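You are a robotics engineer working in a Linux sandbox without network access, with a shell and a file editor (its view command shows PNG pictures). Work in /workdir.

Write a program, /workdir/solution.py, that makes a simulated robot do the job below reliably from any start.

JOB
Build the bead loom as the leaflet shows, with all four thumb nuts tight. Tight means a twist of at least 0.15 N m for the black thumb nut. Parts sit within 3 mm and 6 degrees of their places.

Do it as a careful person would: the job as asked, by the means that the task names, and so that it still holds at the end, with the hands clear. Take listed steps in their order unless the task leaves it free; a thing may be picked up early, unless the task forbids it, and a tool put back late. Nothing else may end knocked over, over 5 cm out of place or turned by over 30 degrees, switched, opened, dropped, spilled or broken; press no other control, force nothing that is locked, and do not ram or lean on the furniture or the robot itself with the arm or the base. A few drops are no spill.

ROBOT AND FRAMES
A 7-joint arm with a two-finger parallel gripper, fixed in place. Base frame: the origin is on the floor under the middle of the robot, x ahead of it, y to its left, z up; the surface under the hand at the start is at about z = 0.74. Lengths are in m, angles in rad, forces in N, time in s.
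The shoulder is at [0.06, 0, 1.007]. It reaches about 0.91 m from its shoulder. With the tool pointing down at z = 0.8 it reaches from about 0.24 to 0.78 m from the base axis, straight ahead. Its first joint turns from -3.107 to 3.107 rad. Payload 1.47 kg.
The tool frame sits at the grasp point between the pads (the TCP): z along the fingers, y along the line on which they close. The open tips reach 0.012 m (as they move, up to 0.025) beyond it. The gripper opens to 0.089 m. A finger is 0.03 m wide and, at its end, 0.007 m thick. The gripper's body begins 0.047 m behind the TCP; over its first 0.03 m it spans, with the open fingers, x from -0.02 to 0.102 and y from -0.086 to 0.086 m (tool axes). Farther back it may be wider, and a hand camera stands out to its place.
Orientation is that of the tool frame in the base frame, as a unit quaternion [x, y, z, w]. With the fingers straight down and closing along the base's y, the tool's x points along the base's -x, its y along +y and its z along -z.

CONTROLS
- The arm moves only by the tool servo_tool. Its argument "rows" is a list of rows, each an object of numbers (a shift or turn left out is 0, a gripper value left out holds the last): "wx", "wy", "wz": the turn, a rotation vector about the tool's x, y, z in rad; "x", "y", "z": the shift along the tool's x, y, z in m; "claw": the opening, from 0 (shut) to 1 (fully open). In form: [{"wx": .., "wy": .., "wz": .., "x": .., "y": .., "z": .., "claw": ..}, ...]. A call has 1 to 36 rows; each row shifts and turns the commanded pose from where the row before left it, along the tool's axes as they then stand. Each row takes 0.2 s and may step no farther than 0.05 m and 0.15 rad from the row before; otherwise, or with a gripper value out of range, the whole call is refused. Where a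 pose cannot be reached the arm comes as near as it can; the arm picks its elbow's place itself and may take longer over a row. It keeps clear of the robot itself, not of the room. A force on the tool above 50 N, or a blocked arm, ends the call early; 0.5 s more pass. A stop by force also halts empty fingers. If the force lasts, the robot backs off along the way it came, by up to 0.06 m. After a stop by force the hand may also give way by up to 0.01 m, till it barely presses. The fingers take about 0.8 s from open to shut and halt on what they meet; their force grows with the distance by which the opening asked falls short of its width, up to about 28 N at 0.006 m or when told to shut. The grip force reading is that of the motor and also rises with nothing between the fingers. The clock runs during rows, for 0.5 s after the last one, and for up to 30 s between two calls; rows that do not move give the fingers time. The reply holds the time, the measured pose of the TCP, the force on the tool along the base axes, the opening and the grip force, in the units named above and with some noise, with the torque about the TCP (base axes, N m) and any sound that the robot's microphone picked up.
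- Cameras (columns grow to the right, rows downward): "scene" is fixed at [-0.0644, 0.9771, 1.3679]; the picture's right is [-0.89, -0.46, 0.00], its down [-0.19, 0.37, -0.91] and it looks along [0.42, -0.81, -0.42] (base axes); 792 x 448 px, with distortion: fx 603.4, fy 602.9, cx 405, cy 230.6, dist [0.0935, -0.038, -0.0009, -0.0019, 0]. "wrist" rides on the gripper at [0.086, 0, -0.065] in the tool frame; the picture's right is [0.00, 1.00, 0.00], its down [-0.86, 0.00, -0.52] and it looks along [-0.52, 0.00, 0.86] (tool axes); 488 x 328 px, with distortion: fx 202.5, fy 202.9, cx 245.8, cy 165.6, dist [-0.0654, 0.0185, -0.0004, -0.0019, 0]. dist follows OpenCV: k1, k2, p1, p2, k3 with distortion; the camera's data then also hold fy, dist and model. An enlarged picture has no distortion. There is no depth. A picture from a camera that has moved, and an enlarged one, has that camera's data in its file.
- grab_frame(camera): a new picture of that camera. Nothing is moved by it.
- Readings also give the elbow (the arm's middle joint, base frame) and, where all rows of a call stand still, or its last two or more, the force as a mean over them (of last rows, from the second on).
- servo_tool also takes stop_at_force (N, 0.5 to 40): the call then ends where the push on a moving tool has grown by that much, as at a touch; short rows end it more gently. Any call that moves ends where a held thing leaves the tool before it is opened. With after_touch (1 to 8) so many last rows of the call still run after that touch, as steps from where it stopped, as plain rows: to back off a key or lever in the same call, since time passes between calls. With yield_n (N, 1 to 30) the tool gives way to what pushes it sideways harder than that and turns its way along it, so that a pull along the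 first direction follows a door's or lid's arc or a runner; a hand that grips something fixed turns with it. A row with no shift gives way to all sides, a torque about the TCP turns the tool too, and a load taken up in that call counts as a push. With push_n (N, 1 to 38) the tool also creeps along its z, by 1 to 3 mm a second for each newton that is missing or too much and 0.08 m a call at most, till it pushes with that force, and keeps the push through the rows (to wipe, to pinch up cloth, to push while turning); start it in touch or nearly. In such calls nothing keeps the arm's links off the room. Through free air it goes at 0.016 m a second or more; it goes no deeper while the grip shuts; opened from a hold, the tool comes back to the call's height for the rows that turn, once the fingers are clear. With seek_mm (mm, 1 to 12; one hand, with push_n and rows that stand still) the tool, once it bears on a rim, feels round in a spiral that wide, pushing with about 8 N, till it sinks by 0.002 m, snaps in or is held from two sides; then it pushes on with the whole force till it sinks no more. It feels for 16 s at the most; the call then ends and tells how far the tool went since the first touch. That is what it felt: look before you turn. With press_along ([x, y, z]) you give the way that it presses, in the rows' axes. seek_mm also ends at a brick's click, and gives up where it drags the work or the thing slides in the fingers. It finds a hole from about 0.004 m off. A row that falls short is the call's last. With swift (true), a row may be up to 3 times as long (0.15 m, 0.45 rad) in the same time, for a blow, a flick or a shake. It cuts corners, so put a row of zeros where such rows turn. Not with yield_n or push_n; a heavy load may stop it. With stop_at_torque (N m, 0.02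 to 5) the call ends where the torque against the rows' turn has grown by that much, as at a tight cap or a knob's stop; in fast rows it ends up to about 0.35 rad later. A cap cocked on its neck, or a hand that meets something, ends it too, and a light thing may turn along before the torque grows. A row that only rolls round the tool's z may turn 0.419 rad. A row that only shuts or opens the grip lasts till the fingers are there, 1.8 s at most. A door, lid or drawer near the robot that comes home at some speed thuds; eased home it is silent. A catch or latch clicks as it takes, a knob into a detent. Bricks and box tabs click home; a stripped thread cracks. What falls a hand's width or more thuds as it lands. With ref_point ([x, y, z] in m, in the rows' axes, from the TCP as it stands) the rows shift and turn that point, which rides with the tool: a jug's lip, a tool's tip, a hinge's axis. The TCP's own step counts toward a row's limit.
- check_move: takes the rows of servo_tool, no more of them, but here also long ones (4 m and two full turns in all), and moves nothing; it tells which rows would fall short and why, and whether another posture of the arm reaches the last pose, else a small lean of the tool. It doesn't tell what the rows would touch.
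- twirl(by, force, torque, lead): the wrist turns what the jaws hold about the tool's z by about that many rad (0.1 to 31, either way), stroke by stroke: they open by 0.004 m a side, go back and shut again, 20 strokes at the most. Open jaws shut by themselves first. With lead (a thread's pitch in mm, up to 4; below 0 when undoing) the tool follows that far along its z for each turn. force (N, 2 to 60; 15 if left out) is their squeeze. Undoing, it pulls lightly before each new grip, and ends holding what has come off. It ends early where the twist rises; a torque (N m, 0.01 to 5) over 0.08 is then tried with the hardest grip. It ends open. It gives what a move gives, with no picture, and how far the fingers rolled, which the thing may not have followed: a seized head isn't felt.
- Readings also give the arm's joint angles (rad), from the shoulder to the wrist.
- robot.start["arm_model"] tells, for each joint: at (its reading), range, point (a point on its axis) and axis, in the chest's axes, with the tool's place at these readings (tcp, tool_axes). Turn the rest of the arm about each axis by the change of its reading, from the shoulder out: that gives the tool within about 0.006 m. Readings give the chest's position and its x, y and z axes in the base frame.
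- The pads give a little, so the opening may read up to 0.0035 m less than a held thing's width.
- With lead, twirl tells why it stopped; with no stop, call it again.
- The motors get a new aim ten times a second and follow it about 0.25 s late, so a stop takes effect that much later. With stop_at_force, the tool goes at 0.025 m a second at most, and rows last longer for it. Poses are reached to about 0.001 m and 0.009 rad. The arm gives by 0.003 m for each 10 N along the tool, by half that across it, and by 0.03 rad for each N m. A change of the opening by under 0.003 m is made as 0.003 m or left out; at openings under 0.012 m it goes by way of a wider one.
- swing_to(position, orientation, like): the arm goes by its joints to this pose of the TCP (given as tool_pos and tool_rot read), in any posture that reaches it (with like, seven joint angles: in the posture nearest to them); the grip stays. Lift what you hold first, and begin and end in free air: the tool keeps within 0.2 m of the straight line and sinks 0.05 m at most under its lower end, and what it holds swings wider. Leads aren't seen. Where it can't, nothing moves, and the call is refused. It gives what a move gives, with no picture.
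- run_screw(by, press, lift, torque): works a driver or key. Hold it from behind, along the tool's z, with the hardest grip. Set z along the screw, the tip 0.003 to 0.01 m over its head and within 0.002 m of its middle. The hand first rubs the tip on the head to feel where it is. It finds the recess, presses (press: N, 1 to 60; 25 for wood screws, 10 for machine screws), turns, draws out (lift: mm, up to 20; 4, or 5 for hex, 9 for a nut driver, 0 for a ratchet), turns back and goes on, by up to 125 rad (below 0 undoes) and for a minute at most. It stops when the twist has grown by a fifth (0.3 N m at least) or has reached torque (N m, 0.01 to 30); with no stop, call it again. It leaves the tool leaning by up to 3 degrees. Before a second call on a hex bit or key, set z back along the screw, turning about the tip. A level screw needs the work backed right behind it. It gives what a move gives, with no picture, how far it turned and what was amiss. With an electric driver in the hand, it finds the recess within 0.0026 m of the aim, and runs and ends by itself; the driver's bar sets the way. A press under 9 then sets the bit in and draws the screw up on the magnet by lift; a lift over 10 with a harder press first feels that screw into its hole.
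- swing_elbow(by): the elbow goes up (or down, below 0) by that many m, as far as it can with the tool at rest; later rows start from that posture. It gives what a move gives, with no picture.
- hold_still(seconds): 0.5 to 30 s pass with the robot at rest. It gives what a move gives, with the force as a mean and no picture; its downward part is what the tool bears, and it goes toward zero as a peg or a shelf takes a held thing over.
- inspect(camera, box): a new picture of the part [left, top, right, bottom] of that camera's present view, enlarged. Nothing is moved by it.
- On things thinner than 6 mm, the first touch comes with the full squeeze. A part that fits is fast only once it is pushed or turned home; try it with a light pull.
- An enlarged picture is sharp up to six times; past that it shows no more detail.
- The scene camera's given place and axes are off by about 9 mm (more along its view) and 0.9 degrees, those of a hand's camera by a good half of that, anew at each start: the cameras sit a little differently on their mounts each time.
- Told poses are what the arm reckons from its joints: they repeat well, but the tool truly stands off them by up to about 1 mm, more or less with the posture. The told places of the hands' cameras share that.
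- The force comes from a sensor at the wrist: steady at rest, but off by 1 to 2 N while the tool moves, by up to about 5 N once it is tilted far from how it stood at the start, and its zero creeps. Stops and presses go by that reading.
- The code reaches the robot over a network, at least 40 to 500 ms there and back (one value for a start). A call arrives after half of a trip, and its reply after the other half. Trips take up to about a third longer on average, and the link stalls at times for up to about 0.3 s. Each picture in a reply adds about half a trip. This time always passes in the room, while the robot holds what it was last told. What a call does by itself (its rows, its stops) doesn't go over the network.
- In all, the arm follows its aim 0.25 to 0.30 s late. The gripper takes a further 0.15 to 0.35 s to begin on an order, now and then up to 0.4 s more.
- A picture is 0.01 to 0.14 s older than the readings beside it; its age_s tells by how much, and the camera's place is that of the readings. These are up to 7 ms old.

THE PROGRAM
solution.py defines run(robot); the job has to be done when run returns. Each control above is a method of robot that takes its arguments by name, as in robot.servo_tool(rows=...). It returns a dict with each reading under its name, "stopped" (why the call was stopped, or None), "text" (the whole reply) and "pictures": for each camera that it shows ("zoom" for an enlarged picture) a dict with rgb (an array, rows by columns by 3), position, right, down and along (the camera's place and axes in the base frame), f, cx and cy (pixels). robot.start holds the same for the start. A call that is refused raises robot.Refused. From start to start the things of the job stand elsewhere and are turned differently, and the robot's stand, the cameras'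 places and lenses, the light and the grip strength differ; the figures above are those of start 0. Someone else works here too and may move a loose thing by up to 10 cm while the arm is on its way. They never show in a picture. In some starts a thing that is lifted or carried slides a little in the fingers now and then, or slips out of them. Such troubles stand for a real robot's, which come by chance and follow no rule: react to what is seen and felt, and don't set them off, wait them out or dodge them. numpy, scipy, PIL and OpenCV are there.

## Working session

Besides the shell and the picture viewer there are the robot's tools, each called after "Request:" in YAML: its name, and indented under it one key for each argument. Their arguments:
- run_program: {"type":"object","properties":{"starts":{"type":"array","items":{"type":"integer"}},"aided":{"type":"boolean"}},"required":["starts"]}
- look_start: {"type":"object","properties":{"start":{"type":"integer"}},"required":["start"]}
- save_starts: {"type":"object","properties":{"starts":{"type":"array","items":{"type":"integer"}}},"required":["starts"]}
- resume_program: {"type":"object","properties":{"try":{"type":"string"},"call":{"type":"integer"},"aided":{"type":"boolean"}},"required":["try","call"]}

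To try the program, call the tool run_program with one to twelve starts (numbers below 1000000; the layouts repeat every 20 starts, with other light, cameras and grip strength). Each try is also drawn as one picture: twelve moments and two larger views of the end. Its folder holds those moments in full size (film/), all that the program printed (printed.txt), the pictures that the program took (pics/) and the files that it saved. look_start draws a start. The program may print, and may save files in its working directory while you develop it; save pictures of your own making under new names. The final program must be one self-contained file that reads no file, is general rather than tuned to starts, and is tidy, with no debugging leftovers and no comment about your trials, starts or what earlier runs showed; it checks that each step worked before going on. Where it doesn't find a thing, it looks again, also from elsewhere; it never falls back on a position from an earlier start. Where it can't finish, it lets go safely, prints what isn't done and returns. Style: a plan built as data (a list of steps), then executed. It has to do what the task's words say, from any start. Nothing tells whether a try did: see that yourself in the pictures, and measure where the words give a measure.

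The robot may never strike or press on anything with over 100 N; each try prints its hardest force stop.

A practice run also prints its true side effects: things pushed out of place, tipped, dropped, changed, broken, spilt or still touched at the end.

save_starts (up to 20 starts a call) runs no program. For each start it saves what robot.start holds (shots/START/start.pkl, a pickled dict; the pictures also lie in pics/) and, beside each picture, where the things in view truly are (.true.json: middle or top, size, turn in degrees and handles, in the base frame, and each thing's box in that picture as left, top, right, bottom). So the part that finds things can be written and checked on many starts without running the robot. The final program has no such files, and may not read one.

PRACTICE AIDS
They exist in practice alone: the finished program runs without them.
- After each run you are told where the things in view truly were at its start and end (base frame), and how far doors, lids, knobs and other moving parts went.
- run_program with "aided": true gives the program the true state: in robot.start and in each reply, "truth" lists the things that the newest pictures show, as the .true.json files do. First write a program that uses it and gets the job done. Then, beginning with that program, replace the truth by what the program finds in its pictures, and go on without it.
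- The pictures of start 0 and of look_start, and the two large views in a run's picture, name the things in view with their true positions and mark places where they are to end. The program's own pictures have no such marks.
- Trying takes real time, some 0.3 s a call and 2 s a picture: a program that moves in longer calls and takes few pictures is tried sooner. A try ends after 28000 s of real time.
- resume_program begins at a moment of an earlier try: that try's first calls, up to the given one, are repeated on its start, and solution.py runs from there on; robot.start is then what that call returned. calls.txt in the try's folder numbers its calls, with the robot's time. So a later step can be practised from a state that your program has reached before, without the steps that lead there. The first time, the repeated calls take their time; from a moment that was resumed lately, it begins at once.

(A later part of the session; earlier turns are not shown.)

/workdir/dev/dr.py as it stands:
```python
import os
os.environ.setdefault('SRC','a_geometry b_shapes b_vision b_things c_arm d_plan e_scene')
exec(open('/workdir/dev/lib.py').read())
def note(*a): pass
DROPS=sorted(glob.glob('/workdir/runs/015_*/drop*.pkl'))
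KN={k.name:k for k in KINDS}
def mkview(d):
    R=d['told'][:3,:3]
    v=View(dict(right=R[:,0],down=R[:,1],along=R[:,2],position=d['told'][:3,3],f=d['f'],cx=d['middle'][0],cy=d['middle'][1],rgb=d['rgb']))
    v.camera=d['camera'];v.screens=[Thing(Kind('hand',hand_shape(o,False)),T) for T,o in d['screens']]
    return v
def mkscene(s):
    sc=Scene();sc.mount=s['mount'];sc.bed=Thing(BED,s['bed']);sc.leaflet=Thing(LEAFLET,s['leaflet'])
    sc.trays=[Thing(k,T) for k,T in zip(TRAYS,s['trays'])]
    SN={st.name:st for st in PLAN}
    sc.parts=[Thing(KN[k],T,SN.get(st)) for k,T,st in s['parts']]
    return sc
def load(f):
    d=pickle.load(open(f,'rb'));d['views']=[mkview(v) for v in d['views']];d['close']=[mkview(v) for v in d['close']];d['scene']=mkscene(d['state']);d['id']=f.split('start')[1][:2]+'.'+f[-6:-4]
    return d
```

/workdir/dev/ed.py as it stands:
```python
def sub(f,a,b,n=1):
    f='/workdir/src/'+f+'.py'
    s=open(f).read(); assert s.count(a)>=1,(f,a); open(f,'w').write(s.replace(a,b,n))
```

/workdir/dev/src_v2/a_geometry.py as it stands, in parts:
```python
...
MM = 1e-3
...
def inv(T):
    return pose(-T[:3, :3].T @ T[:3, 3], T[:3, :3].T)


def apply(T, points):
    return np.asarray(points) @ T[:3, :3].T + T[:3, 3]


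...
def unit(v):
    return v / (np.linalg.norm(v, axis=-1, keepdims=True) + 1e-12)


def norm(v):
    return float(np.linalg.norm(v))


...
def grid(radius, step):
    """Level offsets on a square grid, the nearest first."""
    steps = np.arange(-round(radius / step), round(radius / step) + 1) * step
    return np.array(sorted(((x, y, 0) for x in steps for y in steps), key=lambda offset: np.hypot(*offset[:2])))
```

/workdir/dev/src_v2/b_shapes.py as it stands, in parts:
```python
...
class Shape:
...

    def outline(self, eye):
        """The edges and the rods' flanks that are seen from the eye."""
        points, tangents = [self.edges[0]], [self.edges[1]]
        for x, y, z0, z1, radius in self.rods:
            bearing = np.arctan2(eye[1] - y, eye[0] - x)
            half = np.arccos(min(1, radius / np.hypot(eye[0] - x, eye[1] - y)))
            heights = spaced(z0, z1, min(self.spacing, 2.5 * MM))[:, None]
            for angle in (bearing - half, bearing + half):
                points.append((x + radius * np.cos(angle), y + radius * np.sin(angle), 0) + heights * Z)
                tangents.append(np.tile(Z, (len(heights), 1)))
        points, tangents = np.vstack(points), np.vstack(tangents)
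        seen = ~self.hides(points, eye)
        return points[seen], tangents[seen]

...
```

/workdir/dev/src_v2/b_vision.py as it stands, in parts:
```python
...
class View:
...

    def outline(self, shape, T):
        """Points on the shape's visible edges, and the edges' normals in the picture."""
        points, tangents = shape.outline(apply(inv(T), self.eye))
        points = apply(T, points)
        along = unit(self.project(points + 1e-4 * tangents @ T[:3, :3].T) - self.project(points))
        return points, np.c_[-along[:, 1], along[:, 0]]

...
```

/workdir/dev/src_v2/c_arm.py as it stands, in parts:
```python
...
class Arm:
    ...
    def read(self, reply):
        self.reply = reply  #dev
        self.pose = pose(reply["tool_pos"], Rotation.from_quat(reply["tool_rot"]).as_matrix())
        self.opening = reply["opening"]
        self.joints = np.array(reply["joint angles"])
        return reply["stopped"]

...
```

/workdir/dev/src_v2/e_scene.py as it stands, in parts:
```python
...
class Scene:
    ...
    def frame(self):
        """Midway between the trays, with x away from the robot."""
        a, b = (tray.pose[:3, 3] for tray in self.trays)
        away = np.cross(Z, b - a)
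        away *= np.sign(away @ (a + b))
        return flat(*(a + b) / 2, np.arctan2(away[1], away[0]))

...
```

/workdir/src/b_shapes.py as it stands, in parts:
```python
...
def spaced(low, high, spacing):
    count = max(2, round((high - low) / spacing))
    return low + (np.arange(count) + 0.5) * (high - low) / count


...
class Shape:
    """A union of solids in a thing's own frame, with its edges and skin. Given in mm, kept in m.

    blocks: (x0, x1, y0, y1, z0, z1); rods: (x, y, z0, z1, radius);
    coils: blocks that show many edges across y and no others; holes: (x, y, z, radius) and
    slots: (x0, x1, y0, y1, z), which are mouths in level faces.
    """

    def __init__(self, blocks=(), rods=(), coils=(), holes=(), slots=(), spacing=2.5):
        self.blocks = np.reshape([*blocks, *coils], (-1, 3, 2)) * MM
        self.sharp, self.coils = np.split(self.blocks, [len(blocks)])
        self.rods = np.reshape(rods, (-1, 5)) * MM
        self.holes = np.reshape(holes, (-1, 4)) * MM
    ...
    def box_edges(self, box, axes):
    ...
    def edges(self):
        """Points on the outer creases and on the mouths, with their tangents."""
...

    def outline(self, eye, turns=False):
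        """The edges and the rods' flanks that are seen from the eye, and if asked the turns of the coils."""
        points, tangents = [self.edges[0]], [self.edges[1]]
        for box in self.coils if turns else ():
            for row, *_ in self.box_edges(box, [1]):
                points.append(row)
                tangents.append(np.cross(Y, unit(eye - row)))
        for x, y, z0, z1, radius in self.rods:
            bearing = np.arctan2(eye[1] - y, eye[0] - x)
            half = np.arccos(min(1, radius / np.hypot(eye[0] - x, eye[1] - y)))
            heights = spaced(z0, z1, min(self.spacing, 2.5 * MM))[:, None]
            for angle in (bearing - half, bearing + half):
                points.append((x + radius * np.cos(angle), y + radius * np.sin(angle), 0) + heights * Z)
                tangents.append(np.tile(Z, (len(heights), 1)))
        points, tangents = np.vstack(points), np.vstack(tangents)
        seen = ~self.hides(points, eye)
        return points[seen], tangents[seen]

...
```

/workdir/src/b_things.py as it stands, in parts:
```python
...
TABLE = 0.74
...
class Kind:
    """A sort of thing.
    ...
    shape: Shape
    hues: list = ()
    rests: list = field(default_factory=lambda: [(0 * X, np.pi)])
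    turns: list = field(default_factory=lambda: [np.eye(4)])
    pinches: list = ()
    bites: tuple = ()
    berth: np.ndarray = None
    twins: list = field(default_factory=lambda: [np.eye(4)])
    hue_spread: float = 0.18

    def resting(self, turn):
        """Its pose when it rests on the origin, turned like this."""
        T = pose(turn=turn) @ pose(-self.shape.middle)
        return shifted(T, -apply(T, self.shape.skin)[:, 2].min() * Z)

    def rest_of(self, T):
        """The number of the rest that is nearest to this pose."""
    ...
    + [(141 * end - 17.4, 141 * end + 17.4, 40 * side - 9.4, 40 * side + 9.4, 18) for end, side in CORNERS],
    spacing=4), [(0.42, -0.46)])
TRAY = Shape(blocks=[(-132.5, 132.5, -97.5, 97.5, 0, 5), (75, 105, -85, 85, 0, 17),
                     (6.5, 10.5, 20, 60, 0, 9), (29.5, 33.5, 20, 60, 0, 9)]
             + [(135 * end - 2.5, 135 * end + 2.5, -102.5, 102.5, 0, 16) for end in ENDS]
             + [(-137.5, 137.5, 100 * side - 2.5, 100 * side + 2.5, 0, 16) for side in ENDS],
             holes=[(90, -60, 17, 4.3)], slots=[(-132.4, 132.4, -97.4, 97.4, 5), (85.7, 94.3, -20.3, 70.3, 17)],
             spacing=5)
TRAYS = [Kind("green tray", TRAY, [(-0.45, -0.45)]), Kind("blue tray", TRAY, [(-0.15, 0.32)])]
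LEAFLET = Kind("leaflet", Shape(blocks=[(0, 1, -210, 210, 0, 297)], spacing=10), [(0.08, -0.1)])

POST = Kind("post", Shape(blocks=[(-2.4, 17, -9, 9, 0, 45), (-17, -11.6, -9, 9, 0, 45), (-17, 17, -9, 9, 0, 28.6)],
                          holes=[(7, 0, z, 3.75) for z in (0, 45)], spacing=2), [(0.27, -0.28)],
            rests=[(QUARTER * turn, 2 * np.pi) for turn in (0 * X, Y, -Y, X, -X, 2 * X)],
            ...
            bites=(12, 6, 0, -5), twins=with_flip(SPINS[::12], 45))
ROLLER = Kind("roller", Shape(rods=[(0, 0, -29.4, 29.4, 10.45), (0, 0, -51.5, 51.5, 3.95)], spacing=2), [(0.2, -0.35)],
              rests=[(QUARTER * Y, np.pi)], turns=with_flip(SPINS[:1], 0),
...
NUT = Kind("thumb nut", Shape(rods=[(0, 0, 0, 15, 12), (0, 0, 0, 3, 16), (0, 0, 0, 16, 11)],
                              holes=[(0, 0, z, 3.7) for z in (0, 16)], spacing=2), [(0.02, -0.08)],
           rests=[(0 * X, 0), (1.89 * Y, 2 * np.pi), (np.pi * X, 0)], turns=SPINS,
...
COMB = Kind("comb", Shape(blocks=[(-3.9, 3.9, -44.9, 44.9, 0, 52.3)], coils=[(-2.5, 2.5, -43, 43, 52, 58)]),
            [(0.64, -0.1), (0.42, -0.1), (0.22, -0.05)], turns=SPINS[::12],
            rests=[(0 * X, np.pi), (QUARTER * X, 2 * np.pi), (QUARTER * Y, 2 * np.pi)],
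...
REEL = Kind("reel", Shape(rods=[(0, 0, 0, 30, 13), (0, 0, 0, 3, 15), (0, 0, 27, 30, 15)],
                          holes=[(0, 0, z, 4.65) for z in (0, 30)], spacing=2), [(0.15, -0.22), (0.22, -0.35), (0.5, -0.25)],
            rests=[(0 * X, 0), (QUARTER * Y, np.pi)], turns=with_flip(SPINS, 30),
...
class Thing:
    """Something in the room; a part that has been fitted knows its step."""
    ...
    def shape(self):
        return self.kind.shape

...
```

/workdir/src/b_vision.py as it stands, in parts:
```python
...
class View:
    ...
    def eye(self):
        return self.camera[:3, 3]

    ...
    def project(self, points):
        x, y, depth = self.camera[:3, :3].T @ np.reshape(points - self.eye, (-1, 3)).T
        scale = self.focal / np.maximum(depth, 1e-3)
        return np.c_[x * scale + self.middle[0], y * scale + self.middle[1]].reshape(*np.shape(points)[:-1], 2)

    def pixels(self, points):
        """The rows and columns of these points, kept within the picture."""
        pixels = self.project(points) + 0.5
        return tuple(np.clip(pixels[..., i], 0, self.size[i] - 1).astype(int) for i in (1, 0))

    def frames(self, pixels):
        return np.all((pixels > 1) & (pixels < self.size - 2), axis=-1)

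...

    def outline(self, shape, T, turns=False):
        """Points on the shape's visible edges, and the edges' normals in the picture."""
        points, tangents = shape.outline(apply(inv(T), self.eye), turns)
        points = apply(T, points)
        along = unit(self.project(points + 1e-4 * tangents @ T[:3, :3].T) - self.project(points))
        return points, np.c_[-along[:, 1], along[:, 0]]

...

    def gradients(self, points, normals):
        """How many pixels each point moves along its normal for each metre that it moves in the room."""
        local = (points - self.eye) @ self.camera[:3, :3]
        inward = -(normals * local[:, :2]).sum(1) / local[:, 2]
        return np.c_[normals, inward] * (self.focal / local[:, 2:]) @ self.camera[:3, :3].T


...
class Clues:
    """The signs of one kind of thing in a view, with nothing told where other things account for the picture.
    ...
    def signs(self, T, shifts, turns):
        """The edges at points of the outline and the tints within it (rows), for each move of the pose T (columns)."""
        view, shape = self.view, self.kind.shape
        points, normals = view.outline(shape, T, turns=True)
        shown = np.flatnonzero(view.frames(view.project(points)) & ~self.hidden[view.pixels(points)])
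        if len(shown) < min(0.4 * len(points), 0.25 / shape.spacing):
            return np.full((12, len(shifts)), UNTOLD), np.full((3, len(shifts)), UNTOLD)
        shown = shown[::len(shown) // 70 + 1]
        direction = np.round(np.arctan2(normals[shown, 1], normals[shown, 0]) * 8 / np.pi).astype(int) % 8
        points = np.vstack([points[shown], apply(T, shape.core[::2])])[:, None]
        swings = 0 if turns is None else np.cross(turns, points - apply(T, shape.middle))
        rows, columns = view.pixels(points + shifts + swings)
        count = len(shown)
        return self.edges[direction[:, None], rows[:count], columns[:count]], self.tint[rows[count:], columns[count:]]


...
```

View /workdir/pics/c.png

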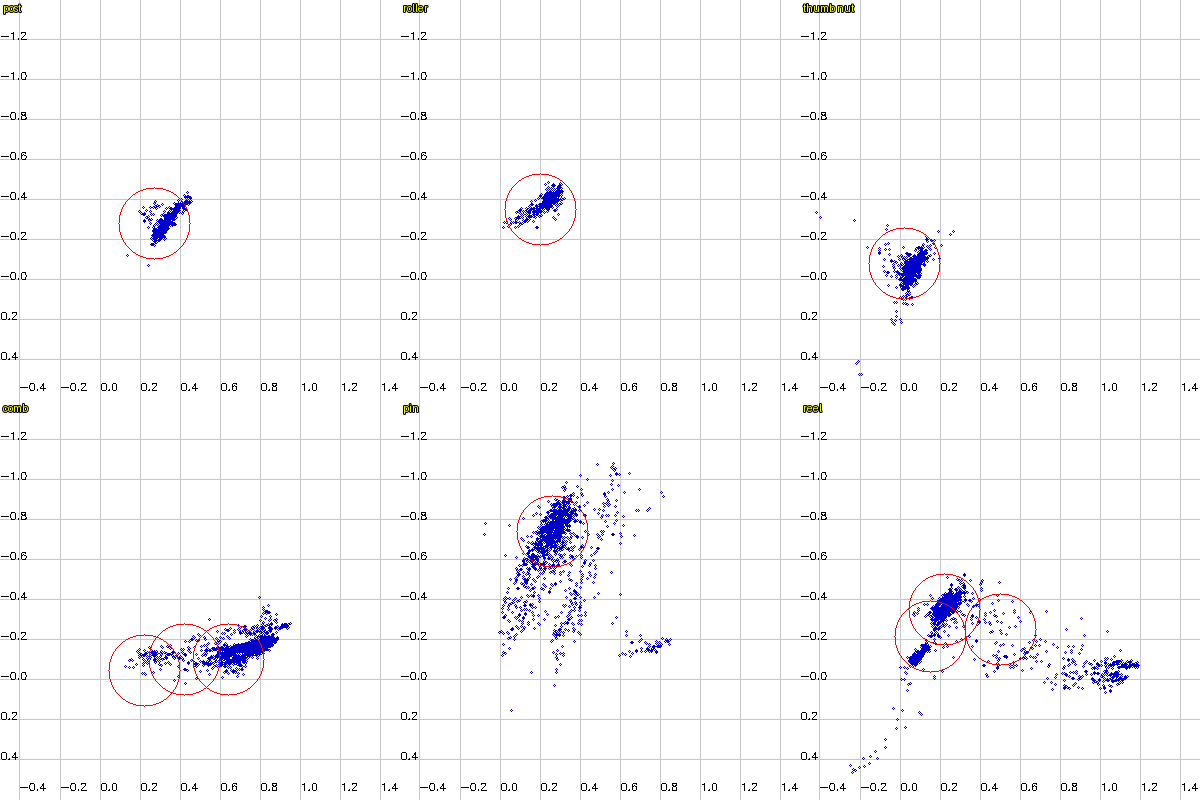

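```bash
cd /workdir; cat > /tmp/e.py <<'E'
exec(open('/workdir/dev/ed.py').read())
sub('b_shapes','''    def outline(self, eye, turns=False):
        """The edges and the rods' flanks that are seen from the eye, and if asked the turns of the coils."""
        points, tangents = [self.edges[0]], [self.edges[1]]
        for box in self.coils if turns else ():
            for row, *_ in self.box_edges(box, [1]):
                points.append(row)
                tangents.append(np.cross(Y, unit(eye - row)))
''','''    def outline(self, eye):
        """The edges and the rods' flanks that are seen from the eye."""
        points, tangents = [self.edges[0]], [self.edges[1]]
''')
sub('b_shapes','coils: blocks that show many edges across y and no others;','coils: blocks that are wire wound round y and have no clear edges;')
sub('b_vision','def outline(self, shape, T, turns=False):','def outline(self, shape, T):')
sub('b_vision','self.eye), turns)','self.eye))')
sub('b_vision','view.outline(shape, T, turns=True)','view.outline(shape, T)')
sub('b_vision','''    def gradients(self''','''    def ripple(self, shape, T):
        """How strongly the brightness flickers along the shape's coils."""
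        flicker = 0.0
        for (x0, x1), span, (_, top) in shape.coils:
            for x in (x0, x1):
                line = apply(T, [(x, y, top - 1.5 * MM) for y in spaced(*span, 1.3 * MM)])
                flicker = max(flicker, np.median(abs(np.diff(np.log(self.rgb[self.pixels(line)].sum(1) + 60.0), 2))))
        return flicker

    def gradients(self''')
sub('b_things','[(0.27, -0.28)]','[(0.32, -0.29)]')
sub('b_things','[(0.2, -0.35)]','[(0.23, -0.37)]')
sub('b_things','[(0.02, -0.08)]','[(0.04, -0.06)]')
sub('b_things','[(0.64, -0.1), (0.42, -0.1), (0.22, -0.05)]','[(0.8, -0.17), (0.6, -0.12), (0.42, -0.08)]')
sub('b_things','[(0.15, -0.22), (0.22, -0.35), (0.5, -0.25)]','[(0.22, -0.36), (0.09, -0.11), (1.05, -0.03), (0.8, -0.1)]')
sub('b_things','hue_spread: float = 0.18','hue_spread: float = 0.13')
sub('b_things','''    spacing=4), [(0.42, -0.46)])''','''    spacing=4), [(0.4, -0.42)], hue_spread=0.18)''')
sub('b_things','''[(-0.45, -0.45)]), Kind("blue tray", TRAY, [(-0.15, 0.32)])]''','''[(-0.45, -0.45)], hue_spread=0.22), Kind("blue tray", TRAY, [(-0.15, 0.32)], hue_spread=0.22)]''')
sub('b_things','''[(0.08, -0.1)])''','''[(0.08, -0.1)], hue_spread=0.18)''')
E
python /tmp/e.py
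cat > dev/d6.py <<'E'
exec(open('/workdir/dev/dr.py').read())
REF=pickle.load(open('/workdir/dev/dropref.pkl','rb'))
for f in DROPS:
    d=load(f)
    if d['id'] not in REF or d['kind']!='comb': continue
    kind=KN[d['kind']];T=REF[d['id']]
    print(d['id'],d['truth']['tilt'],*[np.round([v.ripple(kind.shape,T@t) for v in d['close']+d['views']],2) for t in kind.twins])
E
python dev/d6.py
```

```text
60.10 83 [0.51 0.79 0.63 0.38 0.37 0.2 ] [0.04 0.03 0.03 0.03 0.02 0.02]
60.11 7 [0.34 0.56 0.47 0.09 0.26 0.15] [0.06 0.04 0.05 0.04 0.07 0.06]
61.10 100 [0.83 0.57 0.24 0.09 0.21 0.23] [0.12 0.06 0.12 0.09 0.07 0.05]
61.11 77 [1.12 1.12 0.64 0.33 0.29 0.21] [0.04 0.08 0.05 0.04 0.02 0.04]
62.11 90 [1.13 0.81 0.5  0.16 0.1  0.3 ] [0.03 0.05 0.05 0.05 0.03 0.06]
63.10 90 [1.31 1.21 0.78 0.49 0.4  0.45] [0.07 0.07 0.07 0.06 0.06 0.06]
63.11 0 [1.08 0.72 0.55 0.3  0.49 0.48] [0.06 0.04 0.06 0.07 0.03 0.25]
64.10 0 [0.96 0.97 0.38 0.31 0.87 0.69] [0.1  0.09 0.09 0.05 0.15 0.2 ]
65.11 89 [1.62 1.34 0.95 0.65 0.77 0.85] [0.07 0.05 0.05 0.05 0.05 0.05]
66.10 84 [0.9  0.77 0.47 0.09 0.19 0.39] [0.09 0.05 0.05 0.09 0.09 0.05]
66.11 90 [1.2  0.69 0.41 0.06 0.17 0.22] [0.06 0.04 0.03 0.09 0.03 0.03]
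67.10 0 [1.19 0.48 0.63 0.35 0.33 0.79] [0.03 0.14 0.09 0.14 0.28 0.39]
67.11 0 [0.65 1.05 1.66 1.28 0.57 0.36] [0.06 0.04 0.07 0.04 0.66 0.27]
68.10 0 [1.04 0.81 0.56 0.45 0.68 0.64] [0.12 0.05 0.06 0.04 0.07 0.61]
68.11 90 [1.15 0.73 0.41 0.26 0.68 0.88] [0.08 0.05 0.04 0.03 0.05 0.04]
69.10 103 [1.04 1.15 0.77 0.57 0.7  0.72] [0.03 0.03 0.02 0.03 0.03 0.04]
70.10 79 [0.62 1.38 0.73 0.31 0.29 0.24] [0.08 0.07 0.09 0.09 0.04 0.11]
70.11 7 [0.44 0.53 0.32 0.29 0.19 0.14] [0.11 0.39 0.06 0.09 0.28 0.07]
```

```bash
cd /workdir; cat > dev/d7.py <<'E'
exec(open('/workdir/dev/dr.py').read())
from multiprocessing import Pool
REF=pickle.load(open('/workdir/dev/dropref.pkl','rb'))
def heat(clues,points):
    """pose-free"""
    kind=clues[0].kind;out=[]
    for c in clues:
        v=c.view;r=0.45*kind.shape.radius*v.focal/0.29
        blur=lambda a,s:cv2.GaussianBlur(a.astype(np.float32),(0,0),s)
        sign=blur(c.novel.max(0)*cv2.dilate(blur(c.tint*~c.hidden,1.5),np.ones((7,7))),r)
        px=v.pixels(points);ok=v.frames(v.project(points))&~c.hidden[px]
        out.append(np.where(ok,np.sqrt(sign[px]),np.nan))
    out=np.array(out);n=(~np.isnan(out)).sum(0)
    return np.nansum(out,0)/(n+0.5)
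def one(fs):
    extra=[]
    for f in fs:
        d=load(f);sc=d['scene'];kind=KN[d['kind']];sc.parts+=extra
        if d['id'] not in REF: continue
        t0=time.time();th=Thing(kind,REF[d['id']]);extra.append(th)
        cl=[Clues(v,kind,sc.parts+[sc.leaflet],[sc.bed,*sc.trays],1) for v in d['views']]
        pts=np.vstack([np.r_[d['near'][:2],TABLE+h]+grid(.2,.008) for h in (.01,.025,.04,.055,.07)])
        pts=pts[apply(inv(sc.frame()),pts)[:,0]>-.19]
        h=heat(cl,pts);peaks=[]
        for i in np.argsort(-h):
            if all(norm((pts[i]-p)[:2])>.025 for p,_ in peaks): peaks.append((pts[i],h[i]))
            if len(peaks)>=15: break
        dist=[norm((p-th.middle)[:2]) for p,_ in peaks];rank=next((i for i,x in enumerate(dist) if x<.02),-1)
        print(d['id'],kind.name[:5],'rank',rank,'err',np.round((peaks[rank][0]-th.middle)/MM),'h',np.round([h for _,h in peaks[:4]],2),'%.1fs'%(time.time()-t0),flush=True)
groups={}
for f in DROPS: groups.setdefault(os.path.dirname(f),[]).append(f)
with Pool(2) as p: RR=p.map(one,list(groups.values()),1)
E
OMP_NUM_THREADS=1 OPENBLAS_NUM_THREADS=1 python dev/d7.py | sort -k2,2 -k1,1 > /tmp/o.txt; grep -c 'rank 0' /tmp/o.txt; grep -v 'rank 0' /tmp/o.txt; grep 'rank 0' /tmp/o.txt | awk 'NR%5==0'
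```

```text
70
60.10 comb rank 3 err [ 9. 11. -7.] h [0.28 0.26 0.26 0.26] 0.3s
61.10 comb rank 1 err [14. -5. -4.] h [0.3  0.29 0.29 0.28] 0.3s
61.11 comb rank 2 err [16. -7. 13.] h [0.31 0.3  0.28 0.27] 0.4s
62.11 comb rank 5 err [ -6.  -7. -12.] h [0.31 0.31 0.3  0.29] 0.3s
63.10 comb rank 1 err [-10.  -9.   1.] h [0.32 0.32 0.32 0.32] 0.3s
64.10 comb rank 1 err [-3.  3. -7.] h [0.3  0.29 0.27 0.27] 0.3s
65.11 comb rank 5 err [-11.  -1.  -4.] h [0.31 0.31 0.3  0.3 ] 0.3s
66.10 comb rank 3 err [-18.   9.  -3.] h [0.3  0.29 0.29 0.28] 0.3s
66.11 comb rank 6 err [-11.   1.  18.] h [0.3  0.3  0.29 0.27] 0.3s
68.10 comb rank 1 err [ -3.  -2. -37.] h [0.26 0.25 0.25 0.24] 0.3s
68.11 comb rank 1 err [ -1. -20.   6.] h [0.33 0.33 0.32 0.32] 0.3s
69.10 comb rank 2 err [ 9. 15.  0.] h [0.3  0.29 0.29 0.28] 0.3s
70.10 comb rank 4 err [ -3.  12. -16.] h [0.26 0.26 0.25 0.24] 0.3s
67.02 post rank 2 err [  8. -16.  -9.] h [0.46 0.45 0.42 0.41] 0.3s
61.15 reel rank 1 err [7. 7. 4.] h [0.59 0.54 0.52 0.49] 0.3s
63.14 reel rank 7 err [ 7. -5.  3.] h [0.51 0.49 0.46 0.46] 0.3s
61.09 thumb rank 1 err [-0.  1. -3.] h [0.66 0.59 0.54 0.52] 0.3s
64.09 thumb rank 1 err [ 3.  2. -3.] h [0.7  0.65 0.51 0.48] 0.3s
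70.11 comb rank 0 err [ 8.  0. 14.] h [0.29 0.27 0.27 0.25] 0.3s
63.12 pin rank 0 err [-5. -2. -5.] h [0.28 0.17 0.15 0.14] 0.3s
66.12 pin rank 0 err [-2.  6.  3.] h [0.21 0.14 0.13 0.09] 0.3s
68.13 pin rank 0 err [-7. 17. 44.] h [0.14 0.1  0.1  0.1 ] 0.3s
67.03 post rank 0 err [ -4. -12.  -7.] h [0.59 0.55 0.5  0.46] 0.3s
60.14 reel rank 0 err [-7. -0.  6.] h [0.6  0.46 0.45 0.44] 0.3s
63.15 reel rank 0 err [-3.  3. -5.] h [0.62 0.55 0.52 0.49] 0.3s
67.14 reel rank 0 err [-13.  -0.  -5.] h [0.63 0.58 0.51 0.51] 0.3s
70.14 reel rank 0 err [-4. -0. -8.] h [0.62 0.54 0.53 0.53] 0.3s
69.05 rolle rank 0 err [-7. -2. -2.] h [0.5  0.47 0.46 0.42] 0.3s
60.08 thumb rank 0 err [ 0.  2. -4.] h [0.68 0.33 0.33 0.31] 0.3s
65.06 thumb rank 0 err [ 3.  3. -3.] h [0.67 0.45 0.45 0.41] 0.3s
68.08 thumb rank 0 err [-3. -1. -4.] h [0.67 0.53 0.4  0.38] 0.4s
70.07 thumb rank 0 err [ 0.  3. -3.] h [0.64 0.5  0.41 0.39] 0.3s
```

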